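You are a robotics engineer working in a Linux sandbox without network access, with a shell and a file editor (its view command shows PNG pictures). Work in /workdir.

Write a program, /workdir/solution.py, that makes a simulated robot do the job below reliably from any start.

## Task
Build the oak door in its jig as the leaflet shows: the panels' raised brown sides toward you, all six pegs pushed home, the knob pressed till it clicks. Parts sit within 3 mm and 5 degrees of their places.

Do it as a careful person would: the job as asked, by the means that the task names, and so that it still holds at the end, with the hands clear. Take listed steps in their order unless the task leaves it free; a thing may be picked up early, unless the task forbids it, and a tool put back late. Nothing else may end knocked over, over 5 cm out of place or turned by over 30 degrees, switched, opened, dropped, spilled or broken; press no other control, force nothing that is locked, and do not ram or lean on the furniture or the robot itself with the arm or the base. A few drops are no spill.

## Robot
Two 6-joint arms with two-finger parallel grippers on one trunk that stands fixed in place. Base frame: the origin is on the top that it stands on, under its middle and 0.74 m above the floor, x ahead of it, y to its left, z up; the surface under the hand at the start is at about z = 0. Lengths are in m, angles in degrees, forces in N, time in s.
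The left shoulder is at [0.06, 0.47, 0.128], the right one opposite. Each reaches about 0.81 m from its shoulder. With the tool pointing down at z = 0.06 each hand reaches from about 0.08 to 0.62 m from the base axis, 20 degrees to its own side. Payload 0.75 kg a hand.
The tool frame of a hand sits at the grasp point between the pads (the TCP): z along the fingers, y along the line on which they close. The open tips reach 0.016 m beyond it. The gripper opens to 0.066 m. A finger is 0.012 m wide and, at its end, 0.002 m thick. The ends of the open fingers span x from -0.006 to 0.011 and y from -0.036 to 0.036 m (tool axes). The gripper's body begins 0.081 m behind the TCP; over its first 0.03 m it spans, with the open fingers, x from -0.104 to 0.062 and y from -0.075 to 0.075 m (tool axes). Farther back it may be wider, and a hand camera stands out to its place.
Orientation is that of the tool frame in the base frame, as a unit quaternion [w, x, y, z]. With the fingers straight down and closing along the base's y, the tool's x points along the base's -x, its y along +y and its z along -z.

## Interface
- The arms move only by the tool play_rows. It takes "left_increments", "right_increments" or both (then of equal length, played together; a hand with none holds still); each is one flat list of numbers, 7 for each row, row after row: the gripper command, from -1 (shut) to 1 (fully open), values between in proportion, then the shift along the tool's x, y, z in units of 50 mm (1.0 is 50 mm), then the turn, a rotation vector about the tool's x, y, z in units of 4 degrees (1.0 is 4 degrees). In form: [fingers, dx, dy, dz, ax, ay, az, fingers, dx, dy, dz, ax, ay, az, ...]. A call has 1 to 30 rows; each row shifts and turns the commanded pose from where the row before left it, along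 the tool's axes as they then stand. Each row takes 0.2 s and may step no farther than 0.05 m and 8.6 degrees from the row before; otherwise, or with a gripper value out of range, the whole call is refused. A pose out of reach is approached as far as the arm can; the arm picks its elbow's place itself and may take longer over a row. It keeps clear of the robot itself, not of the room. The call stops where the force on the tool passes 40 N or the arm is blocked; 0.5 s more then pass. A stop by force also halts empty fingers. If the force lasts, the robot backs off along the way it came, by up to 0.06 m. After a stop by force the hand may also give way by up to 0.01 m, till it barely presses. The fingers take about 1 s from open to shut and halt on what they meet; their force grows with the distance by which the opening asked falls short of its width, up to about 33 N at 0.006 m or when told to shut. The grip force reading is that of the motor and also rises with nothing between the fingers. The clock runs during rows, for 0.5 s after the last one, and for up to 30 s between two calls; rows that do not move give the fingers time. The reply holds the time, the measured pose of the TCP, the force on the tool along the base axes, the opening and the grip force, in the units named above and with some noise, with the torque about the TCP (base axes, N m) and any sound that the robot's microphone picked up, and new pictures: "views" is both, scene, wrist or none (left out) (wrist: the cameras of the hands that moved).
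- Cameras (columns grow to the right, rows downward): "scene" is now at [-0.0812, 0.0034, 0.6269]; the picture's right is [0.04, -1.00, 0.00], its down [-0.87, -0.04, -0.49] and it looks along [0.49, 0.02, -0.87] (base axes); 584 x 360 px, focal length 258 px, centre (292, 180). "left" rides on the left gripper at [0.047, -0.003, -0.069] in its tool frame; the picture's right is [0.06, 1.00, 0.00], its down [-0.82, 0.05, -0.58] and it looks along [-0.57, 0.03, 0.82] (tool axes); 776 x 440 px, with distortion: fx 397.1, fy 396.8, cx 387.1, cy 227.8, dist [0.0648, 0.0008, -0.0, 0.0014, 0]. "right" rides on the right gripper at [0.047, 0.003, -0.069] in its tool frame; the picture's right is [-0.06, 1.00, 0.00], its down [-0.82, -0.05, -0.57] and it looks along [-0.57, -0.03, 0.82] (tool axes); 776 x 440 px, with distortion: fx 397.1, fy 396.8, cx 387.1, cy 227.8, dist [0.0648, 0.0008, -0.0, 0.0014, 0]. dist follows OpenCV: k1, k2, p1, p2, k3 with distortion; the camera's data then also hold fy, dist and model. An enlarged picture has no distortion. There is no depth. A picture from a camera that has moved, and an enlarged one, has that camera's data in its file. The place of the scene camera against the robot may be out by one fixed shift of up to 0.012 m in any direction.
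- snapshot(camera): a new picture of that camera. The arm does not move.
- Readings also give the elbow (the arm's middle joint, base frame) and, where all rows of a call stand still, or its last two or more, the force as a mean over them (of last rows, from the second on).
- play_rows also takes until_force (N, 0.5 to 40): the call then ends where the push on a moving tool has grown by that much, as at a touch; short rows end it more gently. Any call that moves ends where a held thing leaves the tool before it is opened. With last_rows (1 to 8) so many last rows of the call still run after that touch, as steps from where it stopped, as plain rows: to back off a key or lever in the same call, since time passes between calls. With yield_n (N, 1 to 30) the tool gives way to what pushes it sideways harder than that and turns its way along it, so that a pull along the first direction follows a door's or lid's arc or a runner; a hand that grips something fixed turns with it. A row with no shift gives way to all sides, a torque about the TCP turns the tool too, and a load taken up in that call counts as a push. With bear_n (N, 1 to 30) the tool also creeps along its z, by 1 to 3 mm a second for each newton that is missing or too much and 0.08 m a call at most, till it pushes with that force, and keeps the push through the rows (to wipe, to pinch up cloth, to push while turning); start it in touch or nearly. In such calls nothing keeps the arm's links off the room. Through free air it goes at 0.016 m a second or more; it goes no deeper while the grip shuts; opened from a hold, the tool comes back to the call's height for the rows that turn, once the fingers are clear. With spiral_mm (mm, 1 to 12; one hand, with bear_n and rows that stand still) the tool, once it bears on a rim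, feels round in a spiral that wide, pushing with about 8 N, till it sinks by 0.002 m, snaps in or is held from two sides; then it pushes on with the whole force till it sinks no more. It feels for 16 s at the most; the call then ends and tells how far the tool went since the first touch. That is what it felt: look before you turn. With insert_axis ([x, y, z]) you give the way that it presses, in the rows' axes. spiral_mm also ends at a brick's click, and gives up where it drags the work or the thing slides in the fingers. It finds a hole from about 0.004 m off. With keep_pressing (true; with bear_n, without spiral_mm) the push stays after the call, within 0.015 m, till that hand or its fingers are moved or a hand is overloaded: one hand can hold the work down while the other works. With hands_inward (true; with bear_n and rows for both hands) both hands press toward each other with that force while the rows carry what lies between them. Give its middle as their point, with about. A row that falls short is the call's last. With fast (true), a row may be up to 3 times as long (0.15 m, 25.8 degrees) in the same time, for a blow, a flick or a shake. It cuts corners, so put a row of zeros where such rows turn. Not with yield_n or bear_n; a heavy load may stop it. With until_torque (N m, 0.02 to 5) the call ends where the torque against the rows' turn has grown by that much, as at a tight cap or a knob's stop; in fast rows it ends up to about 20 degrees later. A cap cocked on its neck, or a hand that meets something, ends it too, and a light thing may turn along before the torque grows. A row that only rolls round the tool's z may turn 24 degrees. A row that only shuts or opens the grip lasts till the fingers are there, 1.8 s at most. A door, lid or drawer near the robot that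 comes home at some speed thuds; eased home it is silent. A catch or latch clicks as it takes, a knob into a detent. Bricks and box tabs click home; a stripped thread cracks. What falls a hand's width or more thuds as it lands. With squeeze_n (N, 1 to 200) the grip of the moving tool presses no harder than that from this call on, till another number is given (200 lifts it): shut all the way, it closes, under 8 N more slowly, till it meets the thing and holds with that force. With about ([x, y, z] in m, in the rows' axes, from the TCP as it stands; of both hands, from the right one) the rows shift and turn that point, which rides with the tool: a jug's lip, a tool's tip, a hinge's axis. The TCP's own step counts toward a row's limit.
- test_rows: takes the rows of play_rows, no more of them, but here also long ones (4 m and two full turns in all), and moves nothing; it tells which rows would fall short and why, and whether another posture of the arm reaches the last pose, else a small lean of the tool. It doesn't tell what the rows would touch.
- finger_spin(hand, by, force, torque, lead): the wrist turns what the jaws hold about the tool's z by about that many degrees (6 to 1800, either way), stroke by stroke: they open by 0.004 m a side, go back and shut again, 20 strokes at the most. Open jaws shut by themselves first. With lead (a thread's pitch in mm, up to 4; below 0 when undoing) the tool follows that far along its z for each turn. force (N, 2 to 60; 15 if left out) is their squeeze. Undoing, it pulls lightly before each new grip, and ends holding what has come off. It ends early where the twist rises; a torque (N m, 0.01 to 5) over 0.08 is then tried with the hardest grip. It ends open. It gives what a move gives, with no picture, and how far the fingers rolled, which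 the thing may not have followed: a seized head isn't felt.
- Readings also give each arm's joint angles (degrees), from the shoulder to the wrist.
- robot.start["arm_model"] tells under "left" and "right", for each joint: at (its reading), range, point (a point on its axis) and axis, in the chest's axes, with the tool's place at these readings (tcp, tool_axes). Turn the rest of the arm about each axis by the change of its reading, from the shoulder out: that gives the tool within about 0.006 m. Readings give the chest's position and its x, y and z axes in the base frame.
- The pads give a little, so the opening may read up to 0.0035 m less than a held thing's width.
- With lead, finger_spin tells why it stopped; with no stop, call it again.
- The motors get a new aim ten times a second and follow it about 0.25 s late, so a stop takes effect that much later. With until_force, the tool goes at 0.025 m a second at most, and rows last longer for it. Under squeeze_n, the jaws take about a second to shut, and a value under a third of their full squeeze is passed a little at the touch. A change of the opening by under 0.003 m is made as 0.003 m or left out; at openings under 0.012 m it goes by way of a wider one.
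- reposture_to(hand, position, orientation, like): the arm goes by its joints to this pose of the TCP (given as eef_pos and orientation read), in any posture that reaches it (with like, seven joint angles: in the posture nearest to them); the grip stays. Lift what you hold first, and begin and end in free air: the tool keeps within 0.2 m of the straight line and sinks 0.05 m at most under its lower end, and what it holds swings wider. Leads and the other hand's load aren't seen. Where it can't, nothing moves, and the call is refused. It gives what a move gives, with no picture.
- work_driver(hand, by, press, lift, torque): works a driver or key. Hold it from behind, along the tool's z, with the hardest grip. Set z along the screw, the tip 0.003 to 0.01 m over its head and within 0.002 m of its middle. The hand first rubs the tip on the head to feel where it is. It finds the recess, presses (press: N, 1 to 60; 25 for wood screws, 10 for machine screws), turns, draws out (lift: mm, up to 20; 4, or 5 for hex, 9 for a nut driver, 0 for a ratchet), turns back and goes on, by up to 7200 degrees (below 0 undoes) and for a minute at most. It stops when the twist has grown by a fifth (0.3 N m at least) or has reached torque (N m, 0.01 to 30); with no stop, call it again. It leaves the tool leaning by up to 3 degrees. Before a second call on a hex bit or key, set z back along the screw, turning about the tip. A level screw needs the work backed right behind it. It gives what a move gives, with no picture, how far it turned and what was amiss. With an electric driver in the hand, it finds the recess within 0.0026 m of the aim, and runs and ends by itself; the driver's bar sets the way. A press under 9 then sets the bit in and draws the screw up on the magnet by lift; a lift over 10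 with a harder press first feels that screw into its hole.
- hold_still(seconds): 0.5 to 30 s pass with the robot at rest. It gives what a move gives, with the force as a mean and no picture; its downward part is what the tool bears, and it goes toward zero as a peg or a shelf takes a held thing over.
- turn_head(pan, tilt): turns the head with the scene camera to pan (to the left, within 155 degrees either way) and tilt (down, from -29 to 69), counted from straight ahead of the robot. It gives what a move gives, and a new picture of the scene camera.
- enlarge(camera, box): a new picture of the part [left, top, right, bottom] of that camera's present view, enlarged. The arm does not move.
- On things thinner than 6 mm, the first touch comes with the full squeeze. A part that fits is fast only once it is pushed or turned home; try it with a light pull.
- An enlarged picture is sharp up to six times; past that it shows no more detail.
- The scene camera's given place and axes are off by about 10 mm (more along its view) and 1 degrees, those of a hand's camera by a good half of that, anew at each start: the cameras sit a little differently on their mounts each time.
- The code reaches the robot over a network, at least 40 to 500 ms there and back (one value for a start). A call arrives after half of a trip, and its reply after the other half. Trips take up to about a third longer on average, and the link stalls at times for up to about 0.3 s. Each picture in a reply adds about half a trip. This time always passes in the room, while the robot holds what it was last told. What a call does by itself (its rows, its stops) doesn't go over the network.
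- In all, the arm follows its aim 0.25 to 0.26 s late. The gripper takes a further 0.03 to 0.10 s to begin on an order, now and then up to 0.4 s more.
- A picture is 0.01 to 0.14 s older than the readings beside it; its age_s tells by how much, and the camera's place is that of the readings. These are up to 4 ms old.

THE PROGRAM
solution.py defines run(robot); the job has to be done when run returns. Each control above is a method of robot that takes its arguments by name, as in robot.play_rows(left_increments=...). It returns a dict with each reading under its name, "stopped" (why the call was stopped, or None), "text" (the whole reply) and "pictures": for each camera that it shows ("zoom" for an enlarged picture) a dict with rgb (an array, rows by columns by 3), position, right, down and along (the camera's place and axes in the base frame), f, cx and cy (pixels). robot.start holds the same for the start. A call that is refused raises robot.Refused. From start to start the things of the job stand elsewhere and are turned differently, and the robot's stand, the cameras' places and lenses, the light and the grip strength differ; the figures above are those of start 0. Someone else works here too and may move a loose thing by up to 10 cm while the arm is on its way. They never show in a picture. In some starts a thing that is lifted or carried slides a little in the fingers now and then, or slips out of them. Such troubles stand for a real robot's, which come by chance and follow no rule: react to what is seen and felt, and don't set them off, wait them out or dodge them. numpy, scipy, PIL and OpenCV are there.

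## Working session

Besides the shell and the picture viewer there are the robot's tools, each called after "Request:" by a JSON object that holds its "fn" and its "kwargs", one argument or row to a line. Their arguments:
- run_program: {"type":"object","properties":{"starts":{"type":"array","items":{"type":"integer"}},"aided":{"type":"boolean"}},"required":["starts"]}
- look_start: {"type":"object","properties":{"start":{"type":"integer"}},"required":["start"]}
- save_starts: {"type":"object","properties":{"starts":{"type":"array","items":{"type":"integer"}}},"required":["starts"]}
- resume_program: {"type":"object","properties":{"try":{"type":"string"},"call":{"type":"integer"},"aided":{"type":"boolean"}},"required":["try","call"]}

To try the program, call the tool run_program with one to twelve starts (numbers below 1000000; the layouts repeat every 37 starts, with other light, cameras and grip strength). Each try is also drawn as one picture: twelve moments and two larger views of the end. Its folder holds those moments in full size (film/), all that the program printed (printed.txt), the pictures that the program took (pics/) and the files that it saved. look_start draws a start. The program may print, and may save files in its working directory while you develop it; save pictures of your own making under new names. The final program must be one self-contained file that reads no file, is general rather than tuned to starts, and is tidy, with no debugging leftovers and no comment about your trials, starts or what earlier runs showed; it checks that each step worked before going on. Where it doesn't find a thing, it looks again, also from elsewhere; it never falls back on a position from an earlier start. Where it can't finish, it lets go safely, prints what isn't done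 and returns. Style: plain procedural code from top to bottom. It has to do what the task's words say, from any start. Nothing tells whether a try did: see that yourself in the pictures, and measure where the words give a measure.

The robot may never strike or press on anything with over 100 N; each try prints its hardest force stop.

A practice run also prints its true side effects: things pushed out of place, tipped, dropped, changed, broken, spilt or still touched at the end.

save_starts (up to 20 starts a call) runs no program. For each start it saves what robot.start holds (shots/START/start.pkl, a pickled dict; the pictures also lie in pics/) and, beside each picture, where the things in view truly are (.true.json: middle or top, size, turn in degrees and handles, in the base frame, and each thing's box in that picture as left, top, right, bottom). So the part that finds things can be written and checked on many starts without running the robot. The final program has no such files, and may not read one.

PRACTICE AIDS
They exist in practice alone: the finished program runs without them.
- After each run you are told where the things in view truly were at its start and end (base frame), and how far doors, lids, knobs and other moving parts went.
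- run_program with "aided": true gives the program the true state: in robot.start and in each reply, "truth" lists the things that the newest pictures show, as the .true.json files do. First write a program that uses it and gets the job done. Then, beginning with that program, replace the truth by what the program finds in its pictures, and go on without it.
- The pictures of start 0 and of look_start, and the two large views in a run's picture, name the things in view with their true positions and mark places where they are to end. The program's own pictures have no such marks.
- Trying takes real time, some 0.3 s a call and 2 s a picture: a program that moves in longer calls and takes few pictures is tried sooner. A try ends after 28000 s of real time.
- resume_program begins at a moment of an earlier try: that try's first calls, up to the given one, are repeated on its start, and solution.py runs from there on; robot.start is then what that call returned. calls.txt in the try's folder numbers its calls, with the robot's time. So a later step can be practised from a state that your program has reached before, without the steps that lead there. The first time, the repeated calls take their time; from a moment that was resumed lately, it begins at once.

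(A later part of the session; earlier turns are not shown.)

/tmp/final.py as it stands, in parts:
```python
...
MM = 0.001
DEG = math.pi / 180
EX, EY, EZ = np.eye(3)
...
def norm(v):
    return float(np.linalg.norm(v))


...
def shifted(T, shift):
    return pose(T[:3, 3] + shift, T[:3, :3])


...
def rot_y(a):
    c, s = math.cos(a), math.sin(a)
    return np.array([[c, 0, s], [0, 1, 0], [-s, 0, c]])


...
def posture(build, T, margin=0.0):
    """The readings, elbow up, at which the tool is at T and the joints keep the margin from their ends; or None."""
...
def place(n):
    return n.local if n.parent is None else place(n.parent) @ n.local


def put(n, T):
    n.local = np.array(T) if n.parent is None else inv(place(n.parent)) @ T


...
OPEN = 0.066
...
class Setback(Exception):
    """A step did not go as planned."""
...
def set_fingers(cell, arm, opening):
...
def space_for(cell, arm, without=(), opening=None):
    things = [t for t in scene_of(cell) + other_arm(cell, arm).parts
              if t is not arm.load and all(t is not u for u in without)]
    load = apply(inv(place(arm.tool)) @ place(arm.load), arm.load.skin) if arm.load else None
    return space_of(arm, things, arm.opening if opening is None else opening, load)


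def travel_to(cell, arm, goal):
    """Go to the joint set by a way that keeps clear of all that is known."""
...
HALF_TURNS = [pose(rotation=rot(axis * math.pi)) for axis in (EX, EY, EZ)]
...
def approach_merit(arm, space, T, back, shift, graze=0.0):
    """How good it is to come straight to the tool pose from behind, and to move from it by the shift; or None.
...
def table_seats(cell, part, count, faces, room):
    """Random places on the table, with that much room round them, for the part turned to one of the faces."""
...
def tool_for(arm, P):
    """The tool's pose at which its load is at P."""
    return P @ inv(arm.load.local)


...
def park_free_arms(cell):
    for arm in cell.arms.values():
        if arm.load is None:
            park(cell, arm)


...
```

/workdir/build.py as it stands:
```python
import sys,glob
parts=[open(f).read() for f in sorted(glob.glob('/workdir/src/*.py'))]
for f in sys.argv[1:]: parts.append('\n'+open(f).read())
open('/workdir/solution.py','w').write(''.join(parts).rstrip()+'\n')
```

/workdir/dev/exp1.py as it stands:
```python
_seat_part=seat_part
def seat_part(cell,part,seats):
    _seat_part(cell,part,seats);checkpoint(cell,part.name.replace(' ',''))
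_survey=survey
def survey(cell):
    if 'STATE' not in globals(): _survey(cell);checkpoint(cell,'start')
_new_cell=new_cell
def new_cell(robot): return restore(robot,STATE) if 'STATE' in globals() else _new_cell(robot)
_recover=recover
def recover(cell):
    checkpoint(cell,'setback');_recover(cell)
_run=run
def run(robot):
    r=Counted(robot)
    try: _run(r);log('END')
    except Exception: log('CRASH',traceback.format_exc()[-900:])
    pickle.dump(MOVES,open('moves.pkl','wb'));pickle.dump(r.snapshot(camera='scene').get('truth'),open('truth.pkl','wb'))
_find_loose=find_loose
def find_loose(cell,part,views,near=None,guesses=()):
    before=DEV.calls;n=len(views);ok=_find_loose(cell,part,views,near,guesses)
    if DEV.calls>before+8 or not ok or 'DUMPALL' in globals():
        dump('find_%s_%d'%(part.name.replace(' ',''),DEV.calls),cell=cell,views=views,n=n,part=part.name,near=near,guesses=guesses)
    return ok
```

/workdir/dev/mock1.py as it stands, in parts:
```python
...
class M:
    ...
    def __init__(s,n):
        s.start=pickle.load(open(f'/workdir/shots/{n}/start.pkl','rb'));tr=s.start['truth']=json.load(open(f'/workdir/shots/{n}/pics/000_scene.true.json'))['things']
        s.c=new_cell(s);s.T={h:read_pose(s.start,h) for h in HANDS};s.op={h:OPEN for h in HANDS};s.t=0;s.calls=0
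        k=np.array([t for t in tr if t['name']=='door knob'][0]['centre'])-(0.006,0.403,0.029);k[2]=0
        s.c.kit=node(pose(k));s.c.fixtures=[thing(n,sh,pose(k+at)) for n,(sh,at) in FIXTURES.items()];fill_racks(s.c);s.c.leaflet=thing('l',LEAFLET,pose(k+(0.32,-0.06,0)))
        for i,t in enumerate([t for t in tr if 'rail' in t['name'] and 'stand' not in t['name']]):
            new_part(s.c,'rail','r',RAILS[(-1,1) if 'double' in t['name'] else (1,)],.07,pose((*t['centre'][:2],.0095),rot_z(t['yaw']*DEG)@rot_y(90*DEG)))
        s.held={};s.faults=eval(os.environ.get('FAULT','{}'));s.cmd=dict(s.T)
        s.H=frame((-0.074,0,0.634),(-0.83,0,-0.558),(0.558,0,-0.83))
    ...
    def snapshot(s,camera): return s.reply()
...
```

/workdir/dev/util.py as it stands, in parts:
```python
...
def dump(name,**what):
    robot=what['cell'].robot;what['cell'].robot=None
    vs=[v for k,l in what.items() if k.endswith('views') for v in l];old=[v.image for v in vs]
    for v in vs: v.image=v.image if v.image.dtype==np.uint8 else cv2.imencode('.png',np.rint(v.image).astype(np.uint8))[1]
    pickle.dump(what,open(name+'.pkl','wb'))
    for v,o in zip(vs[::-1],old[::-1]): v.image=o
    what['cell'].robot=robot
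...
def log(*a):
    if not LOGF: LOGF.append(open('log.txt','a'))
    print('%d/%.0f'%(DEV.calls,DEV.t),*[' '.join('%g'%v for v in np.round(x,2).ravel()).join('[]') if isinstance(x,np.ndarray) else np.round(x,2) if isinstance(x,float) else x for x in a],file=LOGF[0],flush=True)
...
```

```bash
cd /workdir
./py 60 - <<'E'
import json
F={1:'plain flat',7:'plain flat',14:'knobstile flat',18:'knobstile flat',3:'knobstile reversed',10:'panel1 lift',13:'panel2 lift',2:'peg table',15:'knob table',16:'rail midway',21:'plain lift'}
T={}
for n,f in F.items():
    tr=json.load(open(f'shots/{n}/pics/000_scene.true.json'))['things']
    T[f+' %d'%n]=sorted(t['centre'][:2] for t in tr if 'rail' in t['name'] and 'stand' not in t['name'])
open('dev/exp2.py','w').write('FAULTS=%r\n'%T+'''
class Enough(BaseException): pass
FAULT=[]
def target(cell):
    return FAULT and {'plain':cell.lower,'knobstile':cell.upper,'panel1':cell.panels[0],'panel2':cell.panels[1],'peg':cell.pegs[1],'knob':cell.knob,'rail':cell.rails[1]}[FAULT[0]]
_carry_to=carry_to
def carry_to(cell,arm,P,mates=None):
    part=arm.load
    if len(FAULT)==2 and part is target(cell) and FAULT[1]!='reversed':
        how=FAULT[1];FAULT.append('done')
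        if how in('flat','table'):
            faces=[rot_y(a*DEG) for a in (-48,-40,40,48)] if how=='flat' else [rot_y(a*DEG)@part.local[:3,:3] for a in (150,180,210)]
            space=space_for(cell,arm);best=None
            for seat in table_seats(cell,part,200,faces,0.04):
                T=tool_for(arm,shifted(seat.poses[0],(0.02 if how=='flat' else 0.04)*EZ));m=approach_merit(arm,space,T,0.02,0.02*EZ)
                if m is not None and (best is None or m-3*norm(seat.poses[0][:2,3]-(0.22,0))>best[0]): best=m-3*norm(seat.poses[0][:2,3]-(0.22,0)),T
            travel_to(cell,arm,posture(arm.build,best[1]))
        if how=='midway': travel_to(cell,arm,posture(arm.build,tool_for(arm,shifted(P,(-0.03,0.03,0.02)))))
        log('FAULT',FAULT,place(part)[:3,3]/MM)
        set_fingers(cell,arm,OPEN);raise Setback('injected slip')
    return _carry_to(cell,arm,P,mates)
_seat_part2=seat_part
def seat_part(cell,part,seats):
    if FAULT[1:]==['reversed'] and part is cell.upper: FAULT.append('done');put(part,place(part)@HALF_TURNS[2])
    _seat_part2(cell,part,seats)
    if len(FAULT)==3 and part is target(cell): park_free_arms(cell);raise Enough()
_take_readings=take_readings
def take_readings(cell,reply):
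    _take_readings(cell,reply)
    if DEV.calls>1350 and FAULT: raise Enough()
_run2=run
def run(robot):
    rails=sorted(t['centre'][:2] for t in robot.start['truth'] if 'rail' in t['name'] and 'stand' not in t['name'])
    for k,v in FAULTS.items():
        if sum(any(norm(np.subtract(a,b))<0.004 for b in rails) for a in v)>=2 and not FAULT: FAULT.extend(k.split()[:2])
    print('FAULT',FAULT)
    try: _run2(robot)
    except Enough: log('ENOUGH');pickle.dump(robot.snapshot(camera='scene').get('truth'),open('truth.pkl','wb'))
''')
print({k:len(v) for k,v in T.items()})
E
python3 build.py dev/util.py dev/exp1.py dev/exp2.py; (MD=/tmp/m ./py 500 dev/mock1.py 3 > /tmp/m1.out 2>&1 &) ; MD=/tmp/m2 ./py 500 dev/mock1.py 21 2>&1 | tail -12 | cut -c1-200
```

```text
{'plain flat 1': 3, 'plain flat 7': 3, 'knobstile flat 14': 3, 'knobstile flat 18': 3, 'knobstile reversed 3': 3, 'panel1 lift 10': 2, 'panel2 lift 13': 3, 'peg table 2': 2, 'knob table 15': 3, 'rail midway 16': 3, 'plain lift 21': 3}
335/403  sink 6.54 [0 0.1 6.5 -0 0 -0] F [0.7 -0.6 -0.3]
336/405  sink 0.54 [0 0.1 0.5 -0 0 -0] F [0.7 -0.6 -0.3]
337/406  sink -1.99 [0 0 -2 -0 0 -0] F [0.7 -0.6 -0.3]
340/407   fit plain stile 0.86 0.53 426 [0.1 0.1 -0.1 -0.2 -0 0.1] sd [0.1 0.4 0.1 0.1 0.3 0.1]
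340/407   wrist [-0.1 -0 0 0 -0 0]
340/407  stopped -1.86 0.26
343/408   fit plain stile 0.87 0.54 426 [0.1 0.2 -1.9 -0 -0.2 0] sd [0.1 0.4 0.1 0.1 0.3 0.1]
343/408  seated plain stile True [0.1 0.2 -1.9 -0 -0.2 0]
347/411   fit plain stile 0.76 0.4 389 [-0 0.2 -2 -0.1 0.2 -0] sd [0.2 0.4 0.3 0.2 0.6 0.1]
347/411  seated plain stile True [-0 0.2 -2 -0.1 0.2 -0]
350/416 ENOUGH
```

```bash
cd /workdir; tail -5 /tmp/m1.out; grep -E 'way round|SETBACK|CRASH|PLAN knob stile|ENOUGH|FAULT' /tmp/m/log.txt | cut -c1-200 | head -20; ls; pgrep -af mock
```

```text
529/652  seated knob stile True [-0.1 0 -0.2 0 0.2 0]
533/655   fit knob stile 0.91 0.84 239 [-0.2 0 0.2 -0 0.4 0] sd [0.3 0.6 0.3 0.2 0.7 0.1]
533/655  seated knob stile True [-0.2 0 0.2 -0 0.4 0]
537/663 ENOUGH

192/245  way round [-1.41 -1.37 -1.37 -1.41]
486/607 PLAN knob stile left top False 1.85 grip 0 [0 0 5] tool z [0 -0.34 -0.94]
510/633  way round [-2.97 -3 -2 -1.97]
537/663 ENOUGH
build.py
dev
final.py
lib.py
old
pics
py
runs
shots
solution.py
src
start0
tab.py
v
```

```bash
cd /workdir; cat dev/exp2.py; cat dev/exp1.py; wc -l solution.py src/*.py
```

```text
FAULTS={'plain flat 1': [[0.194, 0.02], [0.397, -0.425], [0.531, -0.484]], 'plain flat 7': [[0.393, -0.202], [0.47, -0.162], [0.538, -0.32]], 'knobstile flat 14': [[0.142, -0.144], [0.483, -0.296], [0.557, -0.547]], 'knobstile flat 18': [[0.07, -0.267], [0.433, -0.436], [0.454, -0.207]], 'knobstile reversed 3': [[0.079, -0.259], [0.417, -0.236], [0.434, -0.072]], 'panel1 lift 10': [[0.219, -0.057], [0.473, -0.203]], 'panel2 lift 13': [[0.066, -0.292], [0.335, -0.489], [0.453, -0.425]], 'peg table 2': [[0.197, -0.019], [0.205, -0.299]], 'knob table 15': [[0.202, 0.038], [0.456, -0.069], [0.536, -0.045]], 'rail midway 16': [[0.131, 0.181], [0.135, -0.198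], [0.488, 0.013]], 'plain lift 21': [[0.108, -0.177], [0.14, -0.318], [0.342, 0.124]]}

class Enough(BaseException): pass
FAULT=[]
def target(cell):
    return FAULT and {'plain':cell.lower,'knobstile':cell.upper,'panel1':cell.panels[0],'panel2':cell.panels[1],'peg':cell.pegs[1],'knob':cell.knob,'rail':cell.rails[1]}[FAULT[0]]
_carry_to=carry_to
def carry_to(cell,arm,P,mates=None):
    part=arm.load
    if len(FAULT)==2 and part is target(cell) and FAULT[1]!='reversed':
        how=FAULT[1];FAULT.append('done')
        if how in('flat','table'):
            faces=[rot_y(a*DEG) for a in (-48,-40,40,48)] if how=='flat' else [rot_y(a*DEG)@part.local[:3,:3] for a in (150,180,210)]
            space=space_for(cell,arm);best=None
            for seat in table_seats(cell,part,200,faces,0.04):
                T=tool_for(arm,shifted(seat.poses[0],(0.02 if how=='flat' else 0.04)*EZ));m=approach_merit(arm,space,T,0.02,0.02*EZ)
                if m is not None and (best is None or m-3*norm(seat.poses[0][:2,3]-(0.22,0))>best[0]): best=m-3*norm(seat.poses[0][:2,3]-(0.22,0)),T
            travel_to(cell,arm,posture(arm.build,best[1]))
        if how=='midway': travel_to(cell,arm,posture(arm.build,tool_for(arm,shifted(P,(-0.03,0.03,0.02)))))
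        log('FAULT',FAULT,place(part)[:3,3]/MM)
        set_fingers(cell,arm,OPEN);raise Setback('injected slip')
    return _carry_to(cell,arm,P,mates)
_seat_part2=seat_part
def seat_part(cell,part,seats):
    if FAULT[1:]==['reversed'] and part is cell.upper: FAULT.append('done');put(part,place(part)@HALF_TURNS[2])
    _seat_part2(cell,part,seats)
    if len(FAULT)==3 and part is target(cell): park_free_arms(cell);raise Enough()
_take_readings=take_readings
def take_readings(cell,reply):
    _take_readings(cell,reply)
    if DEV.calls>1350 and FAULT: raise Enough()
_run2=run
def run(robot):
    rails=sorted(t['centre'][:2] for t in robot.start['truth'] if 'rail' in t['name'] and 'stand' not in t['name'])
    for k,v in FAULTS.items():
        if sum(any(norm(np.subtract(a,b))<0.004 for b in rails) for a in v)>=2 and not FAULT: FAULT.extend(k.split()[:2])
    print('FAULT',FAULT)
    try: _run2(robot)
    except Enough: log('ENOUGH');pickle.dump(robot.snapshot(camera='scene').get('truth'),open('truth.pkl','wb'))
_seat_part=seat_part
def seat_part(cell,part,seats):
    _seat_part(cell,part,seats);checkpoint(cell,part.name.replace(' ',''))
_survey=survey
def survey(cell):
    if 'STATE' not in globals(): _survey(cell);checkpoint(cell,'start')
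_new_cell=new_cell
def new_cell(robot): return restore(robot,STATE) if 'STATE' in globals() else _new_cell(robot)
_recover=recover
def recover(cell):
    checkpoint(cell,'setback');_recover(cell)
_run=run
def run(robot):
    r=Counted(robot)
    try: _run(r);log('END')
    except Exception: log('CRASH',traceback.format_exc()[-900:])
    pickle.dump(MOVES,open('moves.pkl','wb'));pickle.dump(r.snapshot(camera='scene').get('truth'),open('truth.pkl','wb'))
_find_loose=find_loose
def find_loose(cell,part,views,near=None,guesses=()):
    before=DEV.calls;n=len(views);ok=_find_loose(cell,part,views,near,guesses)
    if DEV.calls>before+8 or not ok or 'DUMPALL' in globals():
        dump('find_%s_%d'%(part.name.replace(' ',''),DEV.calls),cell=cell,views=views,n=n,part=part.name,near=near,guesses=guesses)
    return ok
  3066 solution.py
    75 src/a_geom.py
   108 src/b_kin.py
    74 src/c_shapes.py
   103 src/d_kit.py
   245 src/e_fit.py
    86 src/f_body.py
   133 src/g_plan.py
   292 src/h_move.py
   209 src/i_see.py
   126 src/j_survey.py
   356 src/k_seek.py
   306 src/l_grip.py
   298 src/m_take.py
   242 src/n_seat.py
   185 src/o_door.py
    98 src/z_main.py
  6002 total
```

Request:
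{"fn": "run_program", "kwargs": {
  "starts": [75,81,88,92,77,84,87,76,89,94,90,95],
  "aided": true
}}

```text
start 75: the program ran to its end; ended at 478 s after 194 calls; force stops 0; side effects: door stile is still touched; picture: runs/031_start75/film.png
truly, at the start (base frame, m): plain door stile middle [0.45, 0.17, 0.031], turned -90.0 degrees; knob stile middle [0.51, 0.17, 0.031], turned -90.0 degrees; end rail middle [0.531, -0.484, 0.01], turned -37.0 degrees; double-grooved rail middle [0.397, -0.425, 0.026], turned 90.0 degrees; end rail middle [0.194, 0.02, 0.01], turned -20.0 degrees; raised door panel middle [0.357, -0.35, 0.08], turned -90.0 degrees; raised door panel middle [0.433, -0.35, 0.08], turned -90.0 degrees; walnut peg middle [0.277, 0.248, 0.03], turned -90.0 degrees; walnut peg middle [0.277, 0.292, 0.03], turned -90.0 degrees; walnut peg middle [0.277, 0.338, 0.03], turned -90.0 degrees; walnut peg middle [0.277, 0.383, 0.03], turned -90.0 degrees; walnut peg middle [0.367, 0.247, 0.03], turned -90.0 degrees; walnut peg middle [0.367, 0.293, 0.03], turned -90.0 degrees; door knob middle [0.356, 0.383, 0.029], turned -90.0 degrees; door leaflet middle [0.671, -0.081, 0.133], turned -87.0 degrees
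truly, at the end (base frame, m): plain door stile middle [0.447, 0.171, 0.053], turned -90.0 degrees; knob stile middle [0.51, 0.17, 0.031], turned -90.0 degrees; end rail middle [0.531, -0.484, 0.01], turned -37.0 degrees; double-grooved rail middle [0.252, -0.073, 0.023], turned -121.0 degrees; end rail middle [0.194, 0.02, 0.01], turned -20.0 degrees; raised door panel middle [0.357, -0.35, 0.08], turned -90.0 degrees; raised door panel middle [0.433, -0.35, 0.08], turned -90.0 degrees; walnut peg middle [0.277, 0.248, 0.03], turned -90.0 degrees; walnut peg middle [0.277, 0.292, 0.03], turned -90.0 degrees; walnut peg middle [0.277, 0.338, 0.03], turned -90.0 degrees; walnut peg middle [0.277, 0.383, 0.03], turned -90.0 degrees; walnut peg middle [0.367, 0.247, 0.03], turned -90.0 degrees; walnut peg middle [0.367, 0.293, 0.03], turned -90.0 degrees; door knob middle [0.356, 0.383, 0.029], turned -90.0 degrees; door leaflet middle [0.671, -0.081, 0.133], turned -87.0 degrees
FAULT ['plain', 'flat']

start 81: the program ran to its end; ended at 433 s after 152 calls; force stops 0; side effects: door stile is still touched; picture: runs/031_start81/film.png
truly, at the start (base frame, m): plain door stile middle [0.154, 0.107, 0.023], turned -83.0 degrees; knob stile middle [0.46, 0.17, 0.031], turned -90.0 degrees; end rail middle [0.47, -0.162, 0.01], turned -23.0 degrees; double-grooved rail middle [0.393, -0.202, 0.01], turned -30.0 degrees; end rail middle [0.538, -0.32, 0.011], turned 105.0 degrees; raised door panel middle [0.308, -0.35, 0.08], turned -90.0 degrees; raised door panel middle [0.383, -0.35, 0.08], turned -90.0 degrees; walnut peg middle [0.227, 0.248, 0.03], turned -90.0 degrees; walnut peg middle [0.227, 0.292, 0.03], turned -90.0 degrees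; walnut peg middle [0.227, 0.338, 0.03], turned -90.0 degrees; walnut peg middle [0.227, 0.383, 0.03], turned -90.0 degrees; walnut peg middle [0.317, 0.247, 0.03], turned -90.0 degrees; walnut peg middle [0.317, 0.293, 0.03], turned -90.0 degrees; door knob middle [0.306, 0.383, 0.029], turned -90.0 degrees; door leaflet middle [0.624, -0.08, 0.133], turned -90.0 degrees
truly, at the end (base frame, m): plain door stile middle [0.153, 0.107, 0.049], turned -83.0 degrees; knob stile middle [0.46, 0.17, 0.031], turned -90.0 degrees; end rail middle [0.47, -0.162, 0.01], turned -23.0 degrees; double-grooved rail middle [0.393, -0.202, 0.01], turned -30.0 degrees; end rail middle [0.543, -0.486, 0.01], turned 48.0 degrees; raised door panel middle [0.308, -0.35, 0.08], turned -90.0 degrees; raised door panel middle [0.383, -0.35, 0.08], turned -90.0 degrees; walnut peg middle [0.227, 0.248, 0.03], turned -90.0 degrees; walnut peg middle [0.227, 0.292, 0.03], turned -90.0 degrees; walnut peg middle [0.227, 0.338, 0.03], turned -90.0 degrees; walnut peg middle [0.227, 0.383, 0.03], turned -90.0 degrees; walnut peg middle [0.317, 0.247, 0.03], turned -90.0 degrees; walnut peg middle [0.317, 0.293, 0.03], turned -90.0 degrees; door knob middle [0.306, 0.383, 0.029], turned -90.0 degrees
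FAULT ['plain', 'flat']

start 88: the program ran to its end; ended at 914 s after 482 calls; force stops 0; side effects: door knob stile is still touched; picture: runs/031_start88/film.png
truly, at the start (base frame, m): plain door stile middle [0.45, 0.02, 0.031], turned -90.0 degrees; knob stile middle [0.51, 0.02, 0.031], turned -90.0 degrees; end rail middle [0.142, -0.144, 0.01], turned -124.0 degrees; double-grooved rail middle [0.483, -0.297, 0.01], turned 3.0 degrees; end rail middle [0.557, -0.547, 0.01], turned 45.0 degrees; raised door panel middle [0.358, -0.5, 0.08], turned -90.0 degrees; raised door panel middle [0.433, -0.5, 0.08], turned -90.0 degrees; walnut peg middle [0.277, 0.098, 0.03], turned -90.0 degrees; walnut peg middle [0.277, 0.142, 0.03], turned -90.0 degrees; walnut peg middle [0.277, 0.188, 0.03], turned -90.0 degrees; walnut peg middle [0.277, 0.233, 0.03], turned -90.0 degrees; walnut peg middle [0.367, 0.097, 0.03], turned -90.0 degrees; walnut peg middle [0.367, 0.143, 0.03], turned -90.0 degrees; door knob middle [0.356, 0.233, 0.029], turned -90.0 degrees; door leaflet middle [0.662, -0.198, 0.133], turned -86.0 degrees
truly, at the end (base frame, m): plain door stile middle [0.35, -0.17, 0.035], turned -90.0 degrees; knob stile middle [0.508, 0.02, 0.055], turned -90.0 degrees; end rail middle [0.35, -0.327, 0.12], turned 90.0 degrees; double-grooved rail middle [0.35, -0.17, 0.12], turned -90.0 degrees; end rail middle [0.349, -0.012, 0.12], turned -90.0 degrees; raised door panel middle [0.347, -0.092, 0.119], turned -90.0 degrees; raised door panel middle [0.347, -0.248, 0.119], turned -90.0 degrees; walnut peg middle [0.277, 0.098, 0.03], turned -90.0 degrees; walnut peg middle [0.277, 0.142, 0.03], turned -90.0 degrees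; walnut peg middle [0.277, 0.188, 0.03], turned -90.0 degrees; walnut peg middle [0.277, 0.233, 0.03], turned -90.0 degrees; walnut peg middle [0.367, 0.097, 0.03], turned -90.0 degrees; walnut peg middle [0.367, 0.143, 0.03], turned -90.0 degrees; door knob middle [0.356, 0.233, 0.029], turned -90.0 degrees; door leaflet middle [0.662, -0.198, 0.133], turned -86.0 degrees
FAULT ['knobstile', 'flat']
Setback: the plain stile won't come out
Setback: the knob stile won't come out

start 92: the program ran to its end; ended at 863 s after 470 calls; force stops 0; side effects: door knob stile is still touched; picture: runs/031_start92/film.png
truly, at the start (base frame, m): plain door stile middle [0.4, 0.17, 0.031], turned -90.0 degrees; knob stile middle [0.46, 0.17, 0.031], turned -90.0 degrees; end rail middle [0.454, -0.207, 0.01], turned -171.0 degrees; double-grooved rail middle [0.07, -0.267, 0.01], turned 14.0 degrees; end rail middle [0.433, -0.436, 0.01], turned 136.0 degrees; raised door panel middle [0.308, -0.35, 0.08], turned -90.0 degrees; raised door panel middle [0.383, -0.35, 0.08], turned -90.0 degrees; walnut peg middle [0.227, 0.248, 0.03], turned -90.0 degrees; walnut peg middle [0.227, 0.292, 0.03], turned -90.0 degrees; walnut peg middle [0.227, 0.338, 0.03], turned -90.0 degrees; walnut peg middle [0.227, 0.383, 0.03], turned -90.0 degrees; walnut peg middle [0.317, 0.247, 0.03], turned -90.0 degrees; walnut peg middle [0.317, 0.293, 0.03], turned -90.0 degrees; door knob middle [0.306, 0.383, 0.029], turned -90.0 degrees; door leaflet middle [0.616, -0.084, 0.133], turned -87.0 degrees
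truly, at the end (base frame, m): plain door stile middle [0.3, -0.02, 0.035], turned -90.0 degrees; knob stile middle [0.459, 0.17, 0.054], turned -90.0 degrees; end rail middle [0.299, -0.178, 0.12], turned 90.0 degrees; double-grooved rail middle [0.3, -0.02, 0.12], turned 89.0 degrees; end rail middle [0.3, 0.137, 0.12], turned -90.0 degrees; raised door panel middle [0.298, 0.057, 0.119], turned -90.0 degrees; raised door panel middle [0.297, -0.1, 0.119], turned -90.0 degrees; walnut peg middle [0.227, 0.248, 0.03], turned -90.0 degrees; walnut peg middle [0.227, 0.292, 0.03], turned -90.0 degrees; walnut peg middle [0.227, 0.338, 0.03], turned -90.0 degrees; walnut peg middle [0.227, 0.383, 0.03], turned -90.0 degrees; walnut peg middle [0.317, 0.247, 0.03], turned -90.0 degrees; walnut peg middle [0.317, 0.293, 0.03], turned -90.0 degrees; door knob middle [0.306, 0.383, 0.029], turned -90.0 degrees; door leaflet middle [0.616, -0.084, 0.133], turned -87.0 degrees
FAULT ['knobstile', 'flat']

start 77: the program ran to its end; ended at 1204 s after 673 calls; force stops 0; side effects: none; picture: runs/031_start77/film.png
truly, at the start (base frame, m): plain door stile middle [0.4, 0.176, 0.031], turned -90.0 degrees; knob stile middle [0.46, 0.17, 0.031], turned -90.0 degrees; end rail middle [0.079, -0.259, 0.01], turned -23.0 degrees; double-grooved rail middle [0.417, -0.236, 0.012], turned -118.0 degrees; end rail middle [0.434, -0.072, 0.01], turned 139.0 degrees; raised door panel middle [0.308, -0.35, 0.08], turned -90.0 degrees; raised door panel middle [0.383, -0.35, 0.08], turned -90.0 degrees; walnut peg middle [0.227, 0.248, 0.03], turned -90.0 degrees; walnut peg middle [0.227, 0.293, 0.03], turned -90.0 degrees; walnut peg middle [0.227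, 0.338, 0.03], turned -90.0 degrees; walnut peg middle [0.227, 0.383, 0.03], turned -90.0 degrees; walnut peg middle [0.317, 0.248, 0.03], turned -90.0 degrees; walnut peg middle [0.317, 0.293, 0.03], turned -90.0 degrees; door knob middle [0.306, 0.383, 0.029], turned -90.0 degrees; door leaflet middle [0.624, -0.08, 0.133], turned -90.0 degrees
truly, at the end (base frame, m): plain door stile middle [0.3, -0.02, 0.035], turned -90.0 degrees; knob stile middle [0.3, -0.021, 0.205], turned -90.0 degrees; end rail middle [0.3, 0.137, 0.12], turned -90.0 degrees; double-grooved rail middle [0.3, -0.021, 0.12], turned -90.0 degrees; end rail middle [0.299, -0.178, 0.12], turned 90.0 degrees; raised door panel middle [0.297, 0.057, 0.119], turned -90.0 degrees; raised door panel middle [0.297, -0.1, 0.119], turned -90.0 degrees; walnut peg middle [0.227, 0.248, 0.03], turned -90.0 degrees; walnut peg middle [0.227, 0.293, 0.03], turned -90.0 degrees; walnut peg middle [0.227, 0.338, 0.03], turned -90.0 degrees; walnut peg middle [0.227, 0.383, 0.03], turned -90.0 degrees; walnut peg middle [0.317, 0.248, 0.03], turned -90.0 degrees; walnut peg middle [0.317, 0.293, 0.03], turned -90.0 degrees; door knob middle [0.306, 0.383, 0.029], turned -90.0 degrees
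FAULT ['knobstile', 'reversed']
Setback: the knob stile is the wrong way round

start 84: the program ran to its end; ended at 1060 s after 539 calls; force stops 0; side effects: none; picture: runs/031_start84/film.png
truly, at the start (base frame, m): plain door stile middle [0.45, 0.22, 0.031], turned -90.0 degrees; knob stile middle [0.51, 0.22, 0.031], turned -90.0 degrees; end rail middle [0.558, -0.371, 0.01], turned 50.0 degrees; double-grooved rail middle [0.219, -0.057, 0.01], turned 169.0 degrees; end rail middle [0.473, -0.203, 0.012], turned 70.0 degrees; raised door panel middle [0.358, -0.3, 0.08], turned -90.0 degrees; raised door panel middle [0.433, -0.3, 0.08], turned -90.0 degrees; walnut peg middle [0.277, 0.298, 0.03], turned -90.0 degrees; walnut peg middle [0.277, 0.343, 0.03], turned -90.0 degrees; walnut peg middle [0.277, 0.388, 0.03], turned -90.0 degrees; walnut peg middle [0.277, 0.433, 0.03], turned -90.0 degrees; walnut peg middle [0.367, 0.298, 0.03], turned -90.0 degrees; walnut peg middle [0.367, 0.343, 0.03], turned -90.0 degrees; door knob middle [0.356, 0.433, 0.029], turned -90.0 degrees; door leaflet middle [0.674, -0.03, 0.133], turned -90.0 degrees
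truly, at the end (base frame, m): plain door stile middle [0.35, 0.03, 0.035], turned -90.0 degrees; knob stile middle [0.51, 0.22, 0.031], turned -90.0 degrees; end rail middle [0.35, 0.187, 0.12], turned -90.0 degrees; double-grooved rail middle [0.35, 0.029, 0.12], turned -90.0 degrees; end rail middle [0.35, -0.128, 0.12], turned 90.0 degrees; raised door panel middle [0.356, -0.306, 0.096], turned -90.0 degrees; raised door panel middle [0.348, 0.107, 0.119], turned -90.0 degrees; walnut peg middle [0.277, 0.298, 0.03], turned -90.0 degrees; walnut peg middle [0.277, 0.343, 0.03], turned -90.0 degrees; walnut peg middle [0.277, 0.388, 0.03], turned -90.0 degrees; walnut peg middle [0.277, 0.433, 0.03], turned -90.0 degrees; walnut peg middle [0.367, 0.298, 0.03], turned -90.0 degrees; walnut peg middle [0.367, 0.343, 0.03], turned -90.0 degrees; door knob middle [0.356, 0.433, 0.029], turned -90.0 degrees
FAULT ['panel1', 'lift']
Setback: injected slip
Setback: no hand can bring the panel 1 to its place
Setback: no hand can bring the panel 1 to its place
Setback: no hand can bring the panel 1 to its place
Setback: no hand can bring the panel 1 to its place
Setback: no hand can bring the panel 1 to its place
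Setback: no hand can bring the panel 1 to its place
Setback: no hand can bring the panel 1 to its place
Setback: no hand can bring the panel 1 to its place
Not done: knob stile, panel 1, peg 1, peg 2, peg 3, peg 4, peg 5, peg 6, knob

start 87: the program ran to its end; ended at 1246 s after 562 calls; force stops 0; side effects: none; picture: runs/031_start87/film.png
truly, at the start (base frame, m): plain door stile middle [0.4, 0.22, 0.031], turned -90.0 degrees; knob stile middle [0.46, 0.22, 0.031], turned -90.0 degrees; end rail middle [0.453, -0.425, 0.01], turned 163.0 degrees; double-grooved rail middle [0.066, -0.292, 0.01], turned -15.0 degrees; end rail middle [0.335, -0.489, 0.01], turned 49.0 degrees; raised door panel middle [0.308, -0.3, 0.08], turned -90.0 degrees; raised door panel middle [0.383, -0.3, 0.08], turned -90.0 degrees; walnut peg middle [0.227, 0.298, 0.03], turned -90.0 degrees; walnut peg middle [0.227, 0.343, 0.03], turned -90.0 degrees; walnut peg middle [0.227, 0.388, 0.03], turned -90.0 degrees; walnut peg middle [0.227, 0.433, 0.03], turned -90.0 degrees; walnut peg middle [0.317, 0.298, 0.03], turned -90.0 degrees; walnut peg middle [0.317, 0.343, 0.03], turned -90.0 degrees; door knob middle [0.306, 0.433, 0.029], turned -90.0 degrees; door leaflet middle [0.592, -0.096, 0.133], turned -93.0 degrees
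truly, at the end (base frame, m): plain door stile middle [0.3, 0.031, 0.035], turned 90.0 degrees; knob stile middle [0.46, 0.22, 0.031], turned -90.0 degrees; end rail middle [0.3, 0.189, 0.12], turned -90.0 degrees; double-grooved rail middle [0.3, 0.031, 0.12], turned 90.0 degrees; end rail middle [0.3, -0.127, 0.12], turned 89.0 degrees; raised door panel middle [0.298, 0.109, 0.119], turned -90.0 degrees; raised door panel middle [0.297, -0.048, 0.119], turned -90.0 degrees; walnut peg middle [0.227, 0.298, 0.03], turned -90.0 degrees; walnut peg middle [0.227, 0.343, 0.03], turned -90.0 degrees; walnut peg middle [0.227, 0.388, 0.03], turned -90.0 degrees; walnut peg middle [0.227, 0.433, 0.03], turned -90.0 degrees; walnut peg middle [0.317, 0.298, 0.03], turned -90.0 degrees; walnut peg middle [0.317, 0.343, 0.03], turned -90.0 degrees; door knob middle [0.306, 0.433, 0.029], turned -90.0 degrees
FAULT ['panel2', 'lift']
Setback: the left arm was stopped: stopped in row 8 (left hand): the held thing left the tool; the commanded pose is now the measured one
Setback: injected slip

start 76: the program ran to its end; ended at 1143 s after 638 calls; force stops 0; side effects: door peg1 is still touched; picture: runs/031_start76/film.png
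truly, at the start (base frame, m): plain door stile middle [0.45, 0.22, 0.031], turned -90.0 degrees; knob stile middle [0.51, 0.22, 0.031], turned -90.0 degrees; end rail middle [0.46, -0.437, 0.01], turned 102.0 degrees; double-grooved rail middle [0.205, -0.299, 0.029], turned -105.0 degrees; end rail middle [0.197, -0.019, 0.01], turned -2.0 degrees; raised door panel middle [0.358, -0.3, 0.08], turned -90.0 degrees; raised door panel middle [0.433, -0.3, 0.08], turned -90.0 degrees; walnut peg middle [0.277, 0.298, 0.03], turned -90.0 degrees; walnut peg middle [0.277, 0.342, 0.03], turned -90.0 degrees; walnut peg middle [0.277, 0.388, 0.03], turned -90.0 degrees; walnut peg middle [0.277, 0.433, 0.03], turned -90.0 degrees; walnut peg middle [0.367, 0.297, 0.03], turned -90.0 degrees; walnut peg middle [0.367, 0.343, 0.03], turned -90.0 degrees; door knob middle [0.356, 0.433, 0.029], turned -90.0 degrees; door leaflet middle [0.663, -0.007, 0.133], turned -91.0 degrees
truly, at the end (base frame, m): plain door stile middle [0.35, 0.031, 0.035], turned -90.0 degrees; knob stile middle [0.35, 0.031, 0.205], turned -90.0 degrees; end rail middle [0.349, 0.188, 0.12], turned -90.0 degrees; double-grooved rail middle [0.35, 0.031, 0.12], turned -90.0 degrees; end rail middle [0.351, -0.127, 0.12], turned 90.0 degrees; raised door panel middle [0.347, 0.11, 0.119], turned -90.0 degrees; raised door panel middle [0.349, -0.048, 0.119], turned -90.0 degrees; walnut peg middle [0.251, 0.297, 0.03], turned -89.0 degrees; walnut peg middle [0.277, 0.342, 0.03], turned -90.0 degrees; walnut peg middle [0.277, 0.388, 0.03], turned -90.0 degrees; walnut peg middle [0.277, 0.433, 0.03], turned -90.0 degrees; walnut peg middle [0.344, -0.127, 0.04], turned -99.0 degrees; walnut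 peg middle [0.367, 0.343, 0.03], turned -90.0 degrees; door knob middle [0.356, 0.433, 0.029], turned -90.0 degrees
FAULT ['peg', 'table']

start 89: the program ran to its end; ended at 1763 s after 978 calls; force stops 0; side effects: door knob is still touched; picture: runs/031_start89/film.png
truly, at the start (base frame, m): plain door stile middle [0.45, 0.27, 0.031], turned -90.0 degrees; knob stile middle [0.51, 0.27, 0.031], turned -90.0 degrees; end rail middle [0.202, 0.038, 0.01], turned -56.0 degrees; double-grooved rail middle [0.456, -0.069, 0.01], turned 170.0 degrees; end rail middle [0.536, -0.045, 0.01], turned 178.0 degrees; raised door panel middle [0.358, -0.25, 0.08], turned -90.0 degrees; raised door panel middle [0.433, -0.25, 0.08], turned -90.0 degrees; walnut peg middle [0.277, 0.348, 0.03], turned -90.0 degrees; walnut peg middle [0.277, 0.392, 0.03], turned -90.0 degrees; walnut peg middle [0.277, 0.438, 0.03], turned -90.0 degrees; walnut peg middle [0.277, 0.483, 0.03], turned -90.0 degrees; door knob middle [0.356, 0.483, 0.029], turned -90.0 degrees; door leaflet middle [0.674, 0.02, 0.133], turned -90.0 degrees
truly, at the end (base frame, m): plain door stile middle [0.35, 0.08, 0.035], turned 90.0 degrees; knob stile middle [0.35, 0.081, 0.205], turned -90.0 degrees; end rail middle [0.351, 0.238, 0.12], turned -90.0 degrees; double-grooved rail middle [0.35, 0.081, 0.12], turned -90.0 degrees; end rail middle [0.35, -0.077, 0.12], turned 90.0 degrees; raised door panel middle [0.349, 0.16, 0.119], turned -90.0 degrees; raised door panel middle [0.348, 0.003, 0.119], turned -90.0 degrees; walnut peg middle [0.343, -0.077, 0.199], turned -93.0 degrees; walnut peg middle [0.343, 0.08, 0.04], turned -93.0 degrees; walnut peg middle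 [0.344, 0.238, 0.199], turned -90.0 degrees; walnut peg middle [0.343, 0.238, 0.04], turned -87.0 degrees; walnut peg middle [0.343, -0.077, 0.04], turned -101.0 degrees; walnut peg middle [0.344, 0.081, 0.199], turned -91.0 degrees; door knob middle [0.343, 0.483, 0.029], turned -90.0 degrees
FAULT ['knob', 'table']

start 94: the program ran to its end; ended at 2227 s after 1127 calls; force stops 0; side effects: none; picture: runs/031_start94/film.png
truly, at the start (base frame, m): plain door stile middle [0.46, -0.138, 0.027], turned 94.0 degrees; knob stile middle [0.51, 0.12, 0.031], turned -90.0 degrees; end rail middle [0.162, -0.129, 0.01], turned -88.0 degrees; double-grooved rail middle [0.171, -0.286, 0.01], turned -170.0 degrees; end rail middle [0.338, -0.323, 0.088], turned 68.0 degrees; raised door panel middle [0.36, -0.4, 0.08], turned -90.0 degrees; raised door panel middle [0.433, -0.4, 0.08], turned -90.0 degrees; walnut peg middle [0.277, 0.198, 0.03], turned -90.0 degrees; walnut peg middle [0.277, 0.243, 0.03], turned -90.0 degrees; walnut peg middle [0.277, 0.288, 0.03], turned -90.0 degrees; walnut peg middle [0.277, 0.333, 0.03], turned -90.0 degrees; walnut peg middle [0.367, 0.198, 0.03], turned -90.0 degrees; walnut peg middle [0.367, 0.243, 0.03], turned -90.0 degrees; door knob middle [0.356, 0.333, 0.029], turned -90.0 degrees; door leaflet middle [0.658, -0.136, 0.133], turned -87.0 degrees
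truly, at the end (base frame, m): plain door stile middle [0.35, -0.069, 0.035], turned 90.0 degrees; knob stile middle [0.35, -0.069, 0.205], turned -90.0 degrees; end rail middle [0.35, -0.226, 0.12], turned 90.0 degrees; double-grooved rail middle [0.35, -0.069, 0.12], turned -90.0 degrees; end rail middle [0.35, 0.089, 0.12], turned -90.0 degrees; raised door panel middle [0.348, 0.011, 0.119], turned -90.0 degrees; raised door panel middle [0.348, -0.147, 0.119], turned -90.0 degrees; walnut peg middle [0.342, -0.227, 0.04], turned -92.0 degrees; walnut peg middle [0.342, 0.089, 0.199], turned -98.0 degrees; walnut peg middle [0.342, -0.226, 0.199], turned 93.0 degrees; walnut peg middle [0.342, -0.069, 0.199], turned -88.0 degrees; door knob middle [0.332, -0.148, 0.207], turned -90.0 degrees
FAULT []
Setback: the fingers don't find the rail 2 where it was
Setback: the rail 2 won't go home
The door is built.

start 90: the program ran to its end; ended at 1446 s after 519 calls; force stops 0; side effects: none; picture: runs/031_start90/film.png
truly, at the start (base frame, m): plain door stile middle [0.45, 0.32, 0.031], turned -90.0 degrees; knob stile middle [0.51, 0.32, 0.031], turned -90.0 degrees; end rail middle [0.488, 0.013, 0.01], turned 42.0 degrees; double-grooved rail middle [0.135, -0.198, 0.01], turned 163.0 degrees; end rail middle [0.131, 0.181, 0.01], turned -163.0 degrees; raised door panel middle [0.358, -0.2, 0.08], turned -90.0 degrees; raised door panel middle [0.433, -0.2, 0.08], turned -90.0 degrees; walnut peg middle [0.277, 0.398, 0.03], turned -90.0 degrees; walnut peg middle [0.277, 0.442, 0.03], turned -90.0 degrees; walnut peg middle [0.277, 0.488, 0.03], turned -90.0 degrees; walnut peg middle [0.277, 0.533, 0.03], turned -90.0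 degrees; walnut peg middle [0.367, 0.397, 0.03], turned -90.0 degrees; walnut peg middle [0.367, 0.443, 0.03], turned -90.0 degrees; door knob middle [0.356, 0.533, 0.029], turned -90.0 degrees
truly, at the end (base frame, m): plain door stile middle [0.35, 0.129, 0.035], turned 90.0 degrees; knob stile middle [0.51, 0.32, 0.031], turned -90.0 degrees; end rail middle [0.479, -0.05, 0.01], turned 42.0 degrees; double-grooved rail middle [0.35, 0.129, 0.12], turned 90.0 degrees; end rail middle [0.349, -0.028, 0.12], turned 90.0 degrees; raised door panel middle [0.358, -0.2, 0.08], turned -90.0 degrees; raised door panel middle [0.433, -0.2, 0.08], turned -90.0 degrees; walnut peg middle [0.277, 0.398, 0.03], turned -90.0 degrees; walnut peg middle [0.277, 0.442, 0.03], turned -90.0 degrees; walnut peg middle [0.277, 0.488, 0.03], turned -90.0 degrees; walnut peg middle [0.277, 0.533, 0.03], turned -90.0 degrees; walnut peg middle [0.367, 0.397, 0.03], turned -90.0 degrees; walnut peg middle [0.367, 0.443, 0.03], turned -90.0 degrees; door knob middle [0.356, 0.532, 0.029], turned -90.0 degrees
FAULT ['rail', 'midway']
Setback: the fingers don't find the rail 3 where it was
Setback: injected slip
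Setback: the rail 2 is nowhere to be seen

start 95: the program ran to its end; ended at 472 s after 222 calls; force stops 0; side effects: none; picture: runs/031_start95/film.png
truly, at the start (base frame, m): plain door stile middle [0.45, 0.32, 0.031], turned -90.0 degrees; knob stile middle [0.51, 0.32, 0.031], turned -90.0 degrees; end rail middle [0.108, -0.177, 0.01], turned 53.0 degrees; double-grooved rail middle [0.14, -0.318, 0.01], turned 90.0 degrees; end rail middle [0.342, 0.124, 0.022], turned 83.0 degrees; raised door panel middle [0.358, -0.2, 0.08], turned -90.0 degrees; raised door panel middle [0.433, -0.2, 0.08], turned -90.0 degrees; walnut peg middle [0.277, 0.398, 0.03], turned -90.0 degrees; walnut peg middle [0.277, 0.443, 0.03], turned -90.0 degrees; walnut peg middle [0.277, 0.488, 0.03], turned -90.0 degrees; walnut peg middle [0.277, 0.533, 0.03], turned -90.0 degrees; walnut peg middle [0.367, 0.398, 0.03], turned -90.0 degrees; walnut peg middle [0.367, 0.443, 0.03], turned -90.0 degrees; door knob middle [0.356, 0.533, 0.029], turned -90.0 degrees; door leaflet middle [0.668, 0.069, 0.133], turned -92.0 degrees
truly, at the end (base frame, m): plain door stile middle [0.35, 0.13, 0.035], turned 90.0 degrees; knob stile middle [0.51, 0.32, 0.031], turned -90.0 degrees; end rail middle [0.108, -0.177, 0.01], turned 53.0 degrees; double-grooved rail middle [0.174, -0.044, 0.01], turned -64.0 degrees; end rail middle [0.109, 0.083, 0.01], turned 43.0 degrees; raised door panel middle [0.358, -0.2, 0.08], turned -90.0 degrees; raised door panel middle [0.433, -0.2, 0.08], turned -90.0 degrees; walnut peg middle [0.277, 0.398, 0.03], turned -90.0 degrees; walnut peg middle [0.277, 0.443, 0.03], turned -90.0 degrees; walnut peg middle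 [0.277, 0.488, 0.03], turned -90.0 degrees; walnut peg middle [0.277, 0.533, 0.03], turned -90.0 degrees; walnut peg middle [0.367, 0.398, 0.03], turned -90.0 degrees; walnut peg middle [0.367, 0.443, 0.03], turned -90.0 degrees; door knob middle [0.356, 0.533, 0.029], turned -90.0 degrees
FAULT ['plain', 'lift']
Setback: injected slip
```

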